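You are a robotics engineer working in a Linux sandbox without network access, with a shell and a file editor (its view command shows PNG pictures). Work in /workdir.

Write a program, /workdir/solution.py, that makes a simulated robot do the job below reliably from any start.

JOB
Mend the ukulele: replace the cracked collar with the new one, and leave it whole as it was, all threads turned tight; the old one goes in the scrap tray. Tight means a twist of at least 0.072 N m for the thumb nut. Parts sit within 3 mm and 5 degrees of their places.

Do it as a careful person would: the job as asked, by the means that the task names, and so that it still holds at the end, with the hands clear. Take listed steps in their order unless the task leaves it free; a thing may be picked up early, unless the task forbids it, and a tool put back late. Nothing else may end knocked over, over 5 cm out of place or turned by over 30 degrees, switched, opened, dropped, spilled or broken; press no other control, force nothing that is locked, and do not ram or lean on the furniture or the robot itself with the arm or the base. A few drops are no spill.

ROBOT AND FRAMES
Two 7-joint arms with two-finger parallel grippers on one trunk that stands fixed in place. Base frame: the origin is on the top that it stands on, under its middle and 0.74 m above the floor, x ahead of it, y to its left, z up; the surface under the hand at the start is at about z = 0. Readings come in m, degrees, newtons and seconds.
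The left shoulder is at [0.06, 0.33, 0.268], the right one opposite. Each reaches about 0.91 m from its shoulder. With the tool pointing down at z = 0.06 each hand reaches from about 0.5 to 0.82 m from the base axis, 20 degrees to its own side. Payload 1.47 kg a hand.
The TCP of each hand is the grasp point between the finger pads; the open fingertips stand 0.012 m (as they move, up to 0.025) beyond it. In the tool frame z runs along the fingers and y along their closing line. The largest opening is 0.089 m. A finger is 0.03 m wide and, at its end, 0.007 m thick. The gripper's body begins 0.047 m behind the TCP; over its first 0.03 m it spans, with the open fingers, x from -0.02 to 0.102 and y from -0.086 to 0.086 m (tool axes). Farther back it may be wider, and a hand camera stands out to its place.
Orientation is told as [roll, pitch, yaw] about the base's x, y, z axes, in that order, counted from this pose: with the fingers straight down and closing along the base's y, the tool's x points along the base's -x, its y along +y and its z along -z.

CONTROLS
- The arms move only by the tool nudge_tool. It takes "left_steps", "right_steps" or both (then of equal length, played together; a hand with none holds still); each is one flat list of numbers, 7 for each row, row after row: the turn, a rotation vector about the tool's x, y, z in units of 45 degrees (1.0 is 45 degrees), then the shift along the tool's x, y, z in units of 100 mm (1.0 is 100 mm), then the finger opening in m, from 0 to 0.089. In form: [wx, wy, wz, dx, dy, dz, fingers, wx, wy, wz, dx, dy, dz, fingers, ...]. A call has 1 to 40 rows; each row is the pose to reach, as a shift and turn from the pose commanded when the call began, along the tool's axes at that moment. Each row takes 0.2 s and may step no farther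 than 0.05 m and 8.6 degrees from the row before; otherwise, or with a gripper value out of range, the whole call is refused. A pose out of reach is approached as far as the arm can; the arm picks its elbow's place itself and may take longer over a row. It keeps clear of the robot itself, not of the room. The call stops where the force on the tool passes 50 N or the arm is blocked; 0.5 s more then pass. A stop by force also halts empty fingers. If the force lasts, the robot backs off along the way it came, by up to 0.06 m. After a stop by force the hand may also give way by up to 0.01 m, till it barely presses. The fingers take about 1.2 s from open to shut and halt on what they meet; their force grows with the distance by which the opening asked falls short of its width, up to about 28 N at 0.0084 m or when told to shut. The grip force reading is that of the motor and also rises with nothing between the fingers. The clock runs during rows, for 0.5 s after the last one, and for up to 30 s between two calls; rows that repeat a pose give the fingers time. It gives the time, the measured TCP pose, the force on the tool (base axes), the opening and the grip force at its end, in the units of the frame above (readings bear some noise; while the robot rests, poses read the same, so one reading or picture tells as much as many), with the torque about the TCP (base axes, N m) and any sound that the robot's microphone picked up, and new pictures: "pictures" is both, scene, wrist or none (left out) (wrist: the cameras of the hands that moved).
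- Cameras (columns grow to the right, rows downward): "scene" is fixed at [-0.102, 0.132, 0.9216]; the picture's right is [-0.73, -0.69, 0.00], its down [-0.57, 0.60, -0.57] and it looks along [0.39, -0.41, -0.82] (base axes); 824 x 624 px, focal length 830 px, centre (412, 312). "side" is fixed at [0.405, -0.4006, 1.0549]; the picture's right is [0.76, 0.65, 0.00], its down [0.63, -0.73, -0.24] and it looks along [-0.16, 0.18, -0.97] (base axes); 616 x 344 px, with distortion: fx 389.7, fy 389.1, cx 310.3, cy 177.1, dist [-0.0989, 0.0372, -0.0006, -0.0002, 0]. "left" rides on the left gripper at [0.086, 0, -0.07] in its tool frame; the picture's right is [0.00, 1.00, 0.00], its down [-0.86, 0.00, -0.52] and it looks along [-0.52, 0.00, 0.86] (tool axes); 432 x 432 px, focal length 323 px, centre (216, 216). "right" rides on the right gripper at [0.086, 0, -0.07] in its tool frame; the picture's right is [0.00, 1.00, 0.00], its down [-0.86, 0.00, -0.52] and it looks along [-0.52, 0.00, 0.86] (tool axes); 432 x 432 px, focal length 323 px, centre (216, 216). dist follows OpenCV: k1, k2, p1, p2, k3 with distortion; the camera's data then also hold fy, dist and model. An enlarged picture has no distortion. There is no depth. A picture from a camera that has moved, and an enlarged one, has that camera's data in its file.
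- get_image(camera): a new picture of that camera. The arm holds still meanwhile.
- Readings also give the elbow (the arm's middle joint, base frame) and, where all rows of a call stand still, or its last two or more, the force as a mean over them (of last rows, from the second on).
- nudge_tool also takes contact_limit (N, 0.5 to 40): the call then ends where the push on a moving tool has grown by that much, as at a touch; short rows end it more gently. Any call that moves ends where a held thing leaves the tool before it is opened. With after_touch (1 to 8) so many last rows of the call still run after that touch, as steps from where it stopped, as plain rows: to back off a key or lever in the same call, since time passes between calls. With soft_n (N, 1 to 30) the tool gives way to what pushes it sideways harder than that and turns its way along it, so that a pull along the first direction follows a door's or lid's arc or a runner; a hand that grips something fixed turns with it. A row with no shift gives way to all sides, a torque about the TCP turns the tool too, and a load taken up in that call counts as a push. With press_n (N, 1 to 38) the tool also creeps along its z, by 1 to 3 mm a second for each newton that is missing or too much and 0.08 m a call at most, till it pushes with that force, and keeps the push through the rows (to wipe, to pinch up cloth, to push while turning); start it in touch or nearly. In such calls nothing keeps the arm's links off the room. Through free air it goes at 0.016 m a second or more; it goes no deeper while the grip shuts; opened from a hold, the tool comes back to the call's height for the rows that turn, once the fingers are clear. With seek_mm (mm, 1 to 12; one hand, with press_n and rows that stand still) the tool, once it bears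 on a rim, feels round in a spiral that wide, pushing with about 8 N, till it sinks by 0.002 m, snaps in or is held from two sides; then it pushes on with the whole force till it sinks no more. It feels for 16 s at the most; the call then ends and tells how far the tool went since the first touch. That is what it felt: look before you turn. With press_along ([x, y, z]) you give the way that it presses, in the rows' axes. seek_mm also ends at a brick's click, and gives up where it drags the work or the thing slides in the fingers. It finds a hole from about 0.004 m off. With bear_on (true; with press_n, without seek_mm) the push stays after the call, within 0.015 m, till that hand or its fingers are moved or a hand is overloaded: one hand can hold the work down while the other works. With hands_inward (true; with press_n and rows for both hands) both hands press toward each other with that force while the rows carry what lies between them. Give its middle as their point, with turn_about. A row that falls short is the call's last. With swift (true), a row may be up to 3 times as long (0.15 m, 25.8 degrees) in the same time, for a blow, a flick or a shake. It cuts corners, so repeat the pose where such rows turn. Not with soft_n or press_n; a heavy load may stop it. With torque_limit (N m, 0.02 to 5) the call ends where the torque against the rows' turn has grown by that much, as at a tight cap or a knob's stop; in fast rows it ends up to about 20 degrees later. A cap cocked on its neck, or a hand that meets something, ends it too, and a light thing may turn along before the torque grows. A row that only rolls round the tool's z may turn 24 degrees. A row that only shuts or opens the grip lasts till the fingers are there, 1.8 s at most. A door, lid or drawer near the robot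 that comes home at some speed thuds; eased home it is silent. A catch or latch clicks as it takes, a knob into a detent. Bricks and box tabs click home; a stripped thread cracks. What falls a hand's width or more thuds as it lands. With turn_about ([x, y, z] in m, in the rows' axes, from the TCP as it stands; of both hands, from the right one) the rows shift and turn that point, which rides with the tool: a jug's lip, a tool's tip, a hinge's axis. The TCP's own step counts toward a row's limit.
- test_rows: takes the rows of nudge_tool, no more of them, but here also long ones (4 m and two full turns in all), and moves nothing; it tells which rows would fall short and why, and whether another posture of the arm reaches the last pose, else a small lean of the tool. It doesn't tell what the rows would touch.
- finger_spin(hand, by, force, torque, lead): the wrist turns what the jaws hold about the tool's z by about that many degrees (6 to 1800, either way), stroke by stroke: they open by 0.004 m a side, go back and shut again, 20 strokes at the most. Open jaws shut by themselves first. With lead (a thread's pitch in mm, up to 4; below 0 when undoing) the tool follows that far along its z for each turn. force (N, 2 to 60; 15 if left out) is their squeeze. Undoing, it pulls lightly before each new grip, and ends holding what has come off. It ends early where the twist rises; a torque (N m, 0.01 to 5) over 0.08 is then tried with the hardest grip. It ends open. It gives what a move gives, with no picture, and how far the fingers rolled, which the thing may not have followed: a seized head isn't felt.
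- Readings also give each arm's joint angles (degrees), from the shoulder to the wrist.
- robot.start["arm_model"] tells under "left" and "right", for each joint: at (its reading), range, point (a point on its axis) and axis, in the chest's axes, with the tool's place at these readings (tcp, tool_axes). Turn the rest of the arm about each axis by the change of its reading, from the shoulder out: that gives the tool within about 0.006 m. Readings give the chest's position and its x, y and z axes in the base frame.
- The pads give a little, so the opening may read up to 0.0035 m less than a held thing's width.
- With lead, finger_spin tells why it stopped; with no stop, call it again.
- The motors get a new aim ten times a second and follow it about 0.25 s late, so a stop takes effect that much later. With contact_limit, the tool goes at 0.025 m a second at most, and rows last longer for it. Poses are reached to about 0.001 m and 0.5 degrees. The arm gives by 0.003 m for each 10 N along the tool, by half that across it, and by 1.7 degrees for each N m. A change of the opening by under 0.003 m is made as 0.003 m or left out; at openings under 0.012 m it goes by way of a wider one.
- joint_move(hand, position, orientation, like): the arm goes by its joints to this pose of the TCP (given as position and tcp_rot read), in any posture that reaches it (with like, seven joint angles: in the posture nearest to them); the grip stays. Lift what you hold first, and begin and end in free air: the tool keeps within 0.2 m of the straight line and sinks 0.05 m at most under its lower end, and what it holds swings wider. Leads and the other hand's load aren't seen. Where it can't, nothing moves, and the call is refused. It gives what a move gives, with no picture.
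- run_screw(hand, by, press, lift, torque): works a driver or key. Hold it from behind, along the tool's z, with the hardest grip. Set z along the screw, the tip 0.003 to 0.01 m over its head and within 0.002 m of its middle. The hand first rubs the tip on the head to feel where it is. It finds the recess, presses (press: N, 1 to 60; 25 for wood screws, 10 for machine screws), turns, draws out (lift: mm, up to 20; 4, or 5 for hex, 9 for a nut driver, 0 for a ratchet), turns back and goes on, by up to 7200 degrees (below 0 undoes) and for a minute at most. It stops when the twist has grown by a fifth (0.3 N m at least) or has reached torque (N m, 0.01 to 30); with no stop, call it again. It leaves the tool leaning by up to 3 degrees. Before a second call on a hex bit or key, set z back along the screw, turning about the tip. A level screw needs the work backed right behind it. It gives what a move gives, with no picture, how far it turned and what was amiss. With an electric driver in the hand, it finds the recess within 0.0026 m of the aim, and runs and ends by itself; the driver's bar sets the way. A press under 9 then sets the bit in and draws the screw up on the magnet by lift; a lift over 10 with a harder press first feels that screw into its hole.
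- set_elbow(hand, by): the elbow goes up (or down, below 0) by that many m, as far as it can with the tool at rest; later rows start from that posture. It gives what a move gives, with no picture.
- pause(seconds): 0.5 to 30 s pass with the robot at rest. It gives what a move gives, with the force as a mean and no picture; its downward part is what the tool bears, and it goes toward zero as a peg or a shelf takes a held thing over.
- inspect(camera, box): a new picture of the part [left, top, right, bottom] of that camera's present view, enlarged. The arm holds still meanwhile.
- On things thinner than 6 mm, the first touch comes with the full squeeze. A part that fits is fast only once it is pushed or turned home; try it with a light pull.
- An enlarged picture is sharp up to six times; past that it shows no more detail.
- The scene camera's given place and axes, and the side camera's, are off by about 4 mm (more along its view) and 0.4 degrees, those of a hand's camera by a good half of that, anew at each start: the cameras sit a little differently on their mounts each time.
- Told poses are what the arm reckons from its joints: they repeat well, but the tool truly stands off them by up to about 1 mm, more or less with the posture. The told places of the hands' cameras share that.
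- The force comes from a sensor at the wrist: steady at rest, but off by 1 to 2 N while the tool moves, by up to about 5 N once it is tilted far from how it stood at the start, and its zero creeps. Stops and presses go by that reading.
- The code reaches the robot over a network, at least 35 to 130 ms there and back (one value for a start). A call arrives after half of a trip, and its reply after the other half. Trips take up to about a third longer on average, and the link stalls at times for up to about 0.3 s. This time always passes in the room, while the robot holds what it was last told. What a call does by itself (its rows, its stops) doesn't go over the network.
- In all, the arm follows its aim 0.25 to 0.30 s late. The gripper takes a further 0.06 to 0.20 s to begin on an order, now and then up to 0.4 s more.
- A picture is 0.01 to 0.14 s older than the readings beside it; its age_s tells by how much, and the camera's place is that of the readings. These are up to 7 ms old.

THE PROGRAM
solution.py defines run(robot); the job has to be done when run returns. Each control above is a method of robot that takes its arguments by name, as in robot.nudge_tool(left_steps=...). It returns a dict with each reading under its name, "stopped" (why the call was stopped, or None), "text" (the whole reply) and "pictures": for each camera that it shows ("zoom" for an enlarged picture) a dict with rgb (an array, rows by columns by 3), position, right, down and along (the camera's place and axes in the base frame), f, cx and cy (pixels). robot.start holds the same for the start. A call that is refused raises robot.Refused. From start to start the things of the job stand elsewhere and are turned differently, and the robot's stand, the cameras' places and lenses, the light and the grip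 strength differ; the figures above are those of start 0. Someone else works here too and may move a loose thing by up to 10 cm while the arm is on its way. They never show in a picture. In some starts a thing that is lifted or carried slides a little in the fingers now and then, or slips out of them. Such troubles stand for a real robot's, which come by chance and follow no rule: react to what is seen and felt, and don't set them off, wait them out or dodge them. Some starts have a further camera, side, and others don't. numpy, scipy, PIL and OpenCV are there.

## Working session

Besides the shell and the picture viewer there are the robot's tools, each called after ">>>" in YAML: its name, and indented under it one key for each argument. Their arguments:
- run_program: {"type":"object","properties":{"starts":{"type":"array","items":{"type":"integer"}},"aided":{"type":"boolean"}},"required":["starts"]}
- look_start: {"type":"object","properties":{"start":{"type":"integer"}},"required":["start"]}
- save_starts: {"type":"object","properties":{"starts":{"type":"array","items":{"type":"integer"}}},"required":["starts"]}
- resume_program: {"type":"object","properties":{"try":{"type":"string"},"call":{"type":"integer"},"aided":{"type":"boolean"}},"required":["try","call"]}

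Start 0 reads:
time_s: 0.0
left_position: [0.3842, -0.074, 0.3125]
left_tcp_rot: [0.0, 0.0, 0.0]
left_force: [0.0, 0.0, 0.0]
left_wrist_torque: [0.0, 0.0, 0.0]
left_finger_gap: 0.0887
left_grip_force: 0.0
left_joint angles: [46.8, 7.7, 4.8, 93.8, -0.6, 78.5, -128.3]
left_elbow: [0.119, 0.261, 0.5511]
right_position: [0.4085, -0.4939, 0.273]
right_tcp_rot: [0.0, 0.0, -0.1]
right_force: [0.0, 0.0, 0.0]
right_wrist_torque: [0.0, 0.0, 0.0]
right_finger_gap: 0.0887
right_grip_force: 0.1
right_joint angles: [-68.7, -23.1, 37.4, 127.2, 14.6, 72.0, 142.0]
right_elbow: [0.0621, -0.247, 0.5541]
chest position: [-0.0002, 0.0, 0.2677]
chest axes: [[1.0, 0.0, 0.0], [0.0, 1.0, 0.0], [0.0, 0.0, 1.0]]
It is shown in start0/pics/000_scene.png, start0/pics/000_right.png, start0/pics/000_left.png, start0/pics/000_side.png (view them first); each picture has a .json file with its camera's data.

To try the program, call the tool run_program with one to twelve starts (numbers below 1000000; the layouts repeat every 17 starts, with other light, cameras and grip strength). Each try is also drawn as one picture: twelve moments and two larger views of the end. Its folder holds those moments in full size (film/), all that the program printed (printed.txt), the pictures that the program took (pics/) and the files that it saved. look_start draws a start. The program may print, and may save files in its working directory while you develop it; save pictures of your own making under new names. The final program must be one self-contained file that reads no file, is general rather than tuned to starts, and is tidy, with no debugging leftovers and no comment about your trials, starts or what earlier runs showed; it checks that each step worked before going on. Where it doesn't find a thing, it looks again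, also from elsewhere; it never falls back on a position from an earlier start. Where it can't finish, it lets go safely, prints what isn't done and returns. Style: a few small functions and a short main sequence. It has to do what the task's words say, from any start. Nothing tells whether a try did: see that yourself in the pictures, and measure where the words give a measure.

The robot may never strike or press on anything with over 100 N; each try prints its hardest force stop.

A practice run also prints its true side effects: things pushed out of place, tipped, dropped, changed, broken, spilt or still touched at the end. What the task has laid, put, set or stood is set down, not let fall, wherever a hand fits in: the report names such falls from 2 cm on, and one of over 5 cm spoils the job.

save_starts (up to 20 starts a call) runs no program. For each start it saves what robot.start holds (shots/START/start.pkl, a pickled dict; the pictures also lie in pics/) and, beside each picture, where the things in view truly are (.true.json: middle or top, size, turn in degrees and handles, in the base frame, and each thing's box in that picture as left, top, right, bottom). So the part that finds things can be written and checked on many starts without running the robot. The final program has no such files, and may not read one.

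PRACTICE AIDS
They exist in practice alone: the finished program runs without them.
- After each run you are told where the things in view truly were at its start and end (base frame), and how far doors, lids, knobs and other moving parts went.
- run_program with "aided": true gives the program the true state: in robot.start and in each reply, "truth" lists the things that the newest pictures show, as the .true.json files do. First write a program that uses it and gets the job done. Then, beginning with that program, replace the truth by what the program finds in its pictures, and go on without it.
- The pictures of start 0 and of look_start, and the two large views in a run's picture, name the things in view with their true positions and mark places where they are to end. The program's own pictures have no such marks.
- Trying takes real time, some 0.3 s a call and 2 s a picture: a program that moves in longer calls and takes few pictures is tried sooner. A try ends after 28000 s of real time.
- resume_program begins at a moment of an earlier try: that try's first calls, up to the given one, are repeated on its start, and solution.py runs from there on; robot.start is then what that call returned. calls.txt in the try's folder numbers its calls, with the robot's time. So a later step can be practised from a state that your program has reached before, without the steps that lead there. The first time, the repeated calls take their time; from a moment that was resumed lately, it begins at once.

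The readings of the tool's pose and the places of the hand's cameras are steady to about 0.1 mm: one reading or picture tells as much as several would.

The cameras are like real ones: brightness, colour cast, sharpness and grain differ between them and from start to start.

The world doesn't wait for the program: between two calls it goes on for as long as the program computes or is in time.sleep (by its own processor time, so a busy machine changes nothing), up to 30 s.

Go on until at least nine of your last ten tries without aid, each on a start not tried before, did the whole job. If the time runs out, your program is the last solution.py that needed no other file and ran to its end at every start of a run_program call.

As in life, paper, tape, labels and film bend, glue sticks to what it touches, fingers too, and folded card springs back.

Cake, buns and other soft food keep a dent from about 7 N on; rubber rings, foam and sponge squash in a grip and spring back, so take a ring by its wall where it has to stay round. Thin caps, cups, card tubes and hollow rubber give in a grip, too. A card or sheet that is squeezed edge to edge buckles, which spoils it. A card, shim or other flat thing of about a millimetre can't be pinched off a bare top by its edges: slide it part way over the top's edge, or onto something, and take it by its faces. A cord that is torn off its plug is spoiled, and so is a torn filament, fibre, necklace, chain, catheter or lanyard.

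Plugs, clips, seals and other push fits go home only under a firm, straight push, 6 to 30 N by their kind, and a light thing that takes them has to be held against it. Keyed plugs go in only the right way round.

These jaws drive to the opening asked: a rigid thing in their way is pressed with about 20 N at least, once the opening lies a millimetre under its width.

```bash
cd /workdir; ls -laR . | head -50; for f in start0/pics/*.json; do echo $f; cat $f; echo; done; nproc; python3 --version
```

```text
.:
total 16
drwxr-xr-x  4 agent agent 4096 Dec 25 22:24 .
drwxr-xr-x 22 root  root  4096 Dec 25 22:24 ..
drwxr-xr-x  2 agent agent 4096 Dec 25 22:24 pics
drwxr-xr-x  3 agent agent 4096 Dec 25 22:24 start0

./pics:
total 8
drwxr-xr-x 2 agent agent 4096 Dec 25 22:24 .
drwxr-xr-x 4 agent agent 4096 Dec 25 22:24 ..

./start0:
total 12
drwxr-xr-x 3 agent agent 4096 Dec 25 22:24 .
drwxr-xr-x 4 agent agent 4096 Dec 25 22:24 ..
drwxr-xr-x 2 agent agent 4096 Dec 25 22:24 pics

./start0/pics:
total 1488
drwxr-xr-x 2 agent agent   4096 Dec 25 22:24 .
drwxr-xr-x 3 agent agent   4096 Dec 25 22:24 ..
-rw-r--r-- 1 agent agent    196 Jan  1  1970 000_left.json
-rw-r--r-- 1 agent agent 259207 Jan  1  1970 000_left.png
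-rw-r--r-- 1 agent agent    193 Jan  1  1970 000_right.json
-rw-r--r-- 1 agent agent 188952 Jan  1  1970 000_right.png
-rw-r--r-- 1 agent agent    198 Jan  1  1970 000_scene.json
-rw-r--r-- 1 agent agent 694092 Jan  1  1970 000_scene.png
-rw-r--r-- 1 agent agent    272 Jan  1  1970 000_side.json
-rw-r--r-- 1 agent agent 345977 Jan  1  1970 000_side.png
start0/pics/000_left.json
{"position": [0.2993, -0.0747, 0.382], "right": [-0.0003, 1.0, 0.0006], "down": [0.8558, -0.0001, 0.5174], "along": [0.5174, 0.0006, -0.8558], "f": 323.2, "cx": 216.0, "cy": 216.0, "age_s": 0.023}
start0/pics/000_right.json
{"position": [0.3231, -0.4939, 0.3433], "right": [0.0015, 1.0, 0.002], "down": [0.8554, -0.0024, 0.518], "along": [0.518, 0.0009, -0.8554], "f": 323.2, "cx": 216.0, "cy": 216.0, "age_s": 0.047}
start0/pics/000_scene.json
{"position": [-0.102, 0.132, 0.9216], "right": [-0.7251, -0.6886, 0.0], "down": [-0.5676, 0.5977, -0.5662], "along": [0.3899, -0.4105, -0.8243], "f": 829.7, "cx": 412.0, "cy": 312.0, "age_s": 0.084}
start0/pics/000_side.json
{"position": [0.405, -0.4006, 1.0549], "right": [0.757, 0.6534, 0.0], "down": [0.6339, -0.7343, -0.243], "along": [-0.1588, 0.184, -0.97], "f": 389.7, "cx": 310.3, "cy": 177.1, "fy": 389.1, "dist": [-0.0989, 0.0372, -0.0006, -0.0002, 0], "model": "radial", "age_s": 0.077}
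2
Python 3.13.15
```

View /workdir/start0/pics/000_scene.png

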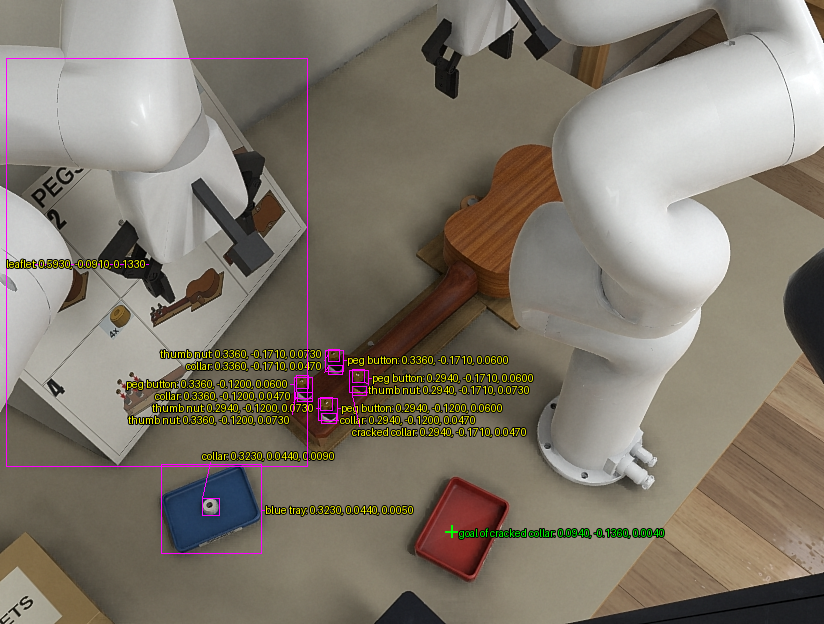

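View /workdir/start0/pics/000_right.png

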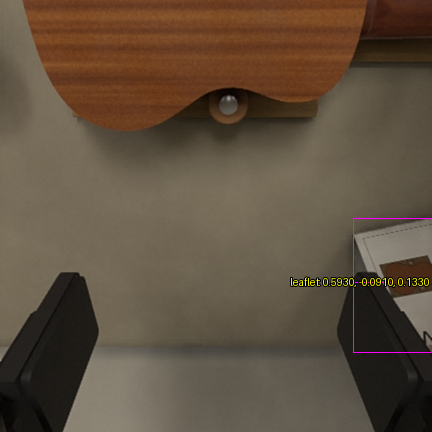

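View /workdir/start0/pics/000_left.png

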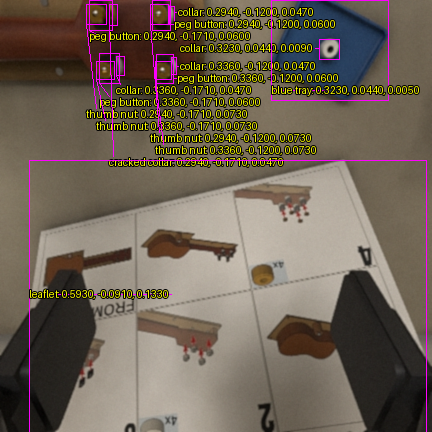

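View /workdir/start0/pics/000_side.png

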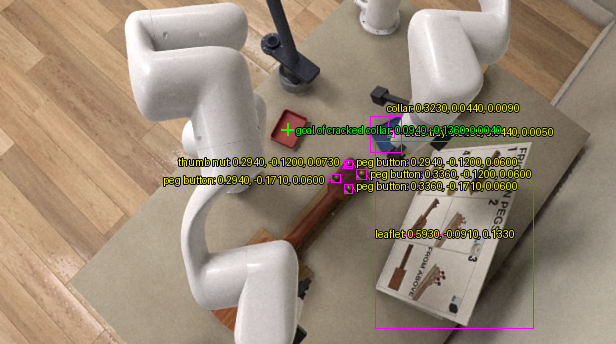

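>>> save_starts:
  starts: [0,1,2,3,4,5,6,7,8,9,10,11,12,13,14,15,16]

```text
shots/0: start.pkl, pics/000_scene.true.json, pics/000_right.true.json, pics/000_left.true.json, pics/000_side.true.json
shots/1: start.pkl, pics/000_scene.true.json, pics/000_right.true.json, pics/000_left.true.json, pics/000_side.true.json
shots/2: start.pkl, pics/000_scene.true.json, pics/000_right.true.json, pics/000_left.true.json, pics/000_side.true.json
shots/3: start.pkl, pics/000_scene.true.json, pics/000_right.true.json, pics/000_left.true.json, pics/000_side.true.json
shots/4: start.pkl, pics/000_scene.true.json, pics/000_right.true.json, pics/000_left.true.json, pics/000_side.true.json
shots/5: start.pkl, pics/000_scene.true.json, pics/000_right.true.json, pics/000_left.true.json, pics/000_side.true.json
shots/6: start.pkl, pics/000_scene.true.json, pics/000_right.true.json, pics/000_left.true.json, pics/000_side.true.json
shots/7: start.pkl, pics/000_scene.true.json, pics/000_right.true.json, pics/000_left.true.json, pics/000_side.true.json
shots/8: start.pkl, pics/000_scene.true.json, pics/000_right.true.json, pics/000_left.true.json, pics/000_side.true.json
shots/9: start.pkl, pics/000_scene.true.json, pics/000_right.true.json, pics/000_left.true.json, pics/000_side.true.json
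shots/10: start.pkl, pics/000_scene.true.json, pics/000_right.true.json, pics/000_left.true.json, pics/000_side.true.json
shots/11: start.pkl, pics/000_scene.true.json, pics/000_right.true.json, pics/000_left.true.json, pics/000_side.true.json
shots/12: start.pkl, pics/000_scene.true.json, pics/000_right.true.json, pics/000_left.true.json, pics/000_side.true.json
shots/13: start.pkl, pics/000_scene.true.json, pics/000_right.true.json, pics/000_left.true.json, pics/000_side.true.json
shots/14: start.pkl, pics/000_scene.true.json, pics/000_right.true.json, pics/000_left.true.json, pics/000_side.true.json
shots/15: start.pkl, pics/000_scene.true.json, pics/000_right.true.json, pics/000_left.true.json, pics/000_side.true.json
shots/16: start.pkl, pics/000_scene.true.json, pics/000_right.true.json, pics/000_left.true.json, pics/000_side.true.json
```

```bash
cd /workdir; ls shots/0 shots/0/pics; cat shots/0/pics/000_scene.true.json; echo; python3 -c "
import pickle
d=pickle.load(open('shots/0/start.pkl','rb'))
for k,v in d.items():
    if k=='pictures':
        for c,p in v.items(): print(c,{a:(b if a!='rgb' else b.shape) for a,b in p.items()})
    else: print(k,':',v)
"
```

```text
shots/0:
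pics
start.pkl

shots/0/pics:
000_left.json
000_left.png
000_left.true.json
000_right.json
000_right.png
000_right.true.json
000_scene.json
000_scene.png
000_scene.true.json
000_side.json
000_side.png
000_side.true.json
{"time_s": 0.0, "things": [{"name": "collar", "centre": [0.323, 0.044, 0.009], "size": [0.018, 0.018, 0.01], "yaw": -112.0, "tilt": 0, "foot_top_z": [0.004, 0.014], "box": [202, 498, 219, 515]}, {"name": "peg button", "centre": [0.294, -0.171, 0.06], "size": [0.012, 0.023, 0.017], "yaw": -90.0, "tilt": 0, "foot_top_z": [0.052, 0.069], "box": [349, 370, 368, 392]}, {"name": "collar", "centre": [0.336, -0.171, 0.047], "size": [0.018, 0.018, 0.01], "yaw": -90.0, "tilt": 0, "foot_top_z": [0.042, 0.052], "box": [328, 365, 342, 374]}, {"name": "peg button", "centre": [0.336, -0.171, 0.06], "size": [0.012, 0.023, 0.017], "yaw": -90.0, "tilt": 0, "foot_top_z": [0.052, 0.069], "box": [325, 350, 343, 371]}, {"name": "collar", "centre": [0.294, -0.12, 0.047], "size": [0.018, 0.018, 0.01], "yaw": -90.0, "tilt": 0, "foot_top_z": [0.042, 0.052], "box": [321, 413, 336, 423]}, {"name": "peg button", "centre": [0.294, -0.12, 0.06], "size": [0.012, 0.023, 0.017], "yaw": -90.0, "tilt": 0, "foot_top_z": [0.052, 0.069], "box": [318, 398, 337, 420]}, {"name": "collar", "centre": [0.336, -0.12, 0.047], "size": [0.018, 0.018, 0.01], "yaw": -90.0, "tilt": 0, "foot_top_z": [0.042, 0.052], "box": [297, 392, 312, 401]}, {"name": "peg button", "centre": [0.336, -0.12, 0.06], "size": [0.012, 0.023, 0.017], "yaw": -90.0, "tilt": 0, "foot_top_z": [0.052, 0.069], "box": [294, 377, 312, 398]}, {"name": "thumb nut", "centre": [0.294, -0.171, 0.073], "size": [0.014, 0.014, 0.009], "yaw": -90.0, "tilt": 0, "foot_top_z": [0.069, 0.078], "box": [352, 369, 364, 382]}, {"name": "thumb nut", "centre":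 [0.336, -0.171, 0.073], "size": [0.014, 0.014, 0.009], "yaw": -90.0, "tilt": 0, "foot_top_z": [0.069, 0.078], "box": [328, 349, 339, 361]}, {"name": "thumb nut", "centre": [0.294, -0.12, 0.073], "size": [0.014, 0.014, 0.009], "yaw": -90.0, "tilt": 0, "foot_top_z": [0.069, 0.078], "box": [320, 397, 332, 410]}, {"name": "thumb nut", "centre": [0.336, -0.12, 0.073], "size": [0.014, 0.014, 0.009], "yaw": -90.0, "tilt": 0, "foot_top_z": [0.069, 0.078], "box": [296, 375, 308, 388]}, {"name": "cracked collar", "centre": [0.294, -0.171, 0.047], "size": [0.018, 0.018, 0.01], "yaw": -90.0, "tilt": 0, "foot_top_z": [0.042, 0.052], "box": [352, 386, 366, 395]}, {"name": "koa scrap", "top": [0.094, -0.136, 0.004], "size": [0.092, 0.067], "yaw": -75.0}, {"name": "leaflet", "centre": [0.593, -0.091, 0.133], "size": [0.42, 0.193, 0.265], "yaw": -75.0, "tilt": 0, "foot_top_z": [0.0, 0.265], "box": [6, 58, 307, 466]}, {"name": "blue tray", "centre": [0.323, 0.044, 0.005], "size": [0.1, 0.075, 0.01], "yaw": -112.0, "tilt": 0, "foot_top_z": [0.0, 0.01], "box": [161, 464, 261, 553]}]}
stopped : None
text : time_s: 0.0
left_position: [0.3842, -0.074, 0.3125]
left_tcp_rot: [0.0, 0.0, 0.0]
left_force: [0.0, 0.0, 0.0]
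left_wrist_torque: [0.0, 0.0, 0.0]
left_finger_gap: 0.0887
left_grip_force: 0.0
left_joint angles: [46.8, 7.7, 4.8, 93.8, -0.6, 78.5, -128.3]
left_elbow: [0.119, 0.261, 0.5511]
right_position: [0.4085, -0.4939, 0.273]
right_tcp_rot: [0.0, 0.0, -0.1]
right_force: [0.0, 0.0, 0.0]
right_wrist_torque: [0.0, 0.0, 0.0]
right_finger_gap: 0.0887
right_grip_force: 0.1
right_joint angles: [-68.7, -23.1, 37.4, 127.2, 14.6, 72.0, 142.0]
right_elbow: [0.0621, -0.247, 0.5541]
chest position: [-0.0002, 0.0, 0.2677]
chest axes: [[1.0, 0.0, 0.0], [0.0, 1.0, 0.0], [0.0, 0.0, 1.0]]
time_s : 0.0
left_position : [0.3842, -0.074, 0.3125]
left_tcp_rot : [0.0, 0.0, 0.0]
left_force : [0.0, 0.0, 0.0]
left_wrist_torque : [0.0, 0.0, 0.0]
left_finger_gap : 0.0887
left_grip_force : 0.0
left_joint angles : [46.8, 7.7, 4.8, 93.8, -0.6, 78.5, -128.3]
left_elbow : [0.119, 0.261, 0.5511]
right_position : [0.4085, -0.4939, 0.273]
right_tcp_rot : [0.0, 0.0, -0.1]
right_force : [0.0, 0.0, 0.0]
right_wrist_torque : [0.0, 0.0, 0.0]
right_finger_gap : 0.0887
right_grip_force : 0.1
right_joint angles : [-68.7, -23.1, 37.4, 127.2, 14.6, 72.0, 142.0]
right_elbow : [0.0621, -0.247, 0.5541]
chest position : [-0.0002, 0.0, 0.2677]
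chest axes : [[1.0, 0.0, 0.0], [0.0, 1.0, 0.0], [0.0, 0.0, 1.0]]
scene {'position': array([-0.102 ,  0.132 ,  0.9216]), 'right': array([-0.7251, -0.6886,  0.    ]), 'down': array([-0.5676,  0.5977, -0.5662]), 'along': array([ 0.3899, -0.4105, -0.8243]), 'f': 829.7, 'cx': 412.0, 'cy': 312.0, 'age_s': 0.084, 'rgb': (624, 824, 3)}
right {'position': array([ 0.3231, -0.4939,  0.3433]), 'right': array([0.0015, 1.    , 0.002 ]), 'down': array([ 0.8554, -0.0024,  0.518 ]), 'along': array([ 0.518 ,  0.0009, -0.8554]), 'f': 323.2, 'cx': 216.0, 'cy': 216.0, 'age_s': 0.047, 'rgb': (432, 432, 3)}
left {'position': array([ 0.2993, -0.0747,  0.382 ]), 'right': array([-3.e-04,  1.e+00,  6.e-04]), 'down': array([ 8.558e-01, -1.000e-04,  5.174e-01]), 'along': array([ 5.174e-01,  6.000e-04, -8.558e-01]), 'f': 323.2, 'cx': 216.0, 'cy': 216.0, 'age_s': 0.023, 'rgb': (432, 432, 3)}
side {'position': array([ 0.405 , -0.4006,  1.0549]), 'right': array([0.757 , 0.6534, 0.    ]), 'down': array([ 0.6339, -0.7343, -0.243 ]), 'along': array([-0.1588,  0.184 , -0.97  ]), 'f': 389.7, 'cx': 310.3, 'cy': 177.1, 'fy': 389.1, 'dist': array([-0.0989,  0.0372, -0.0006, -0.0002,  0.    ]), 'model': 'radial', 'age_s': 0.077, 'rgb': (344, 616, 3)}
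arm_model : {'left': {'at': [46.79, 7.69, 4.84, 93.81, -0.65, 78.51, -128.25], 'range': [[-175.0, 175.0], [-116.0, 118.0], [-175.0, 175.0], [-3.0, 181.0], [-175.0, 175.0], [-95.0, 178.0], [-175.0, 175.0]], 'point': [[0.06, 0.33, 0.0], [0.06, 0.33, 0.0], [0.0868, 0.3014, 0.2904], [0.1191, 0.2606, 0.2834], [0.3373, -0.0144, 0.2913], [0.3373, -0.0144, 0.2913], [0.3844, -0.0741, 0.1943]], 'axis': [[0.0, 0.0, -1.0], [0.7288, 0.6847, 0.0], [-0.0916, 0.0975, -0.991], [0.7835, 0.6213, -0.0113], [-0.6072, 0.7693, 0.1988], [0.7849, 0.6196, -0.0002], [-0.0001, 0.0004, 1.0]], 'slides': [False, False, False, False, False, False, False], 'tcp': [0.3844, -0.0742, 0.0445], 'tool_axes': [[-1.0, -0.0006, -0.0001], [-0.0006, 1.0, -0.0004], [0.0001, -0.0004, -1.0]]}, 'right': {'at': [-68.68, -23.06, 37.42, 127.18, 14.56, 72.04, 141.98], 'range': [[-175.0, 175.0], [-116.0, 118.0], [-175.0, 175.0], [-3.0, 181.0], [-175.0, 175.0], [-95.0, 178.0], [-175.0, 175.0]], 'point': [[0.06, -0.33, 0.0], [0.06, -0.33, 0.0], [0.0183, -0.2231, 0.2696], [0.0619, -0.2472, 0.286], [0.3486, -0.4472, 0.2518], [0.3486, -0.4472, 0.2518], [0.4085, -0.494, 0.1548]], 'axis': [[0.0, 0.0, 1.0], [0.9316, 0.3636, 0.0], [-0.1424, 0.3648, 0.9201], [0.5365, 0.8097, -0.238], [0.7488, -0.5868, -0.3083], [0.6171, 0.7869, 0.0012], [0.0008, 0.0008, -1.0]], 'slides': [False, False, False, False, False, False, False], 'tcp': [0.4086, -0.4939, 0.005], 'tool_axes': [[-1.0, 0.0014, -0.0008], [0.0014, 1.0, 0.0008], [0.0008, 0.0008, -1.0]]}}
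```

```bash
cd /workdir; mkdir -p view; python3 -c "
import cv2,numpy as np
ims=[cv2.resize(cv2.imread(f'shots/{i}/pics/000_scene.png'),(618,468),interpolation=cv2.INTER_AREA) for i in range(17)]
for i,im in enumerate(ims): cv2.putText(im,str(i),(5,25),0,1,(0,255,255),2)
ims.append(np.zeros_like(ims[0]))
for k in range(2):
    cv2.imwrite(f'view/scenes{k}.png',np.vstack([np.hstack(ims[k*9+r*3:k*9+r*3+3]) for r in range(3)]))
"
```

```text
(no output)
```

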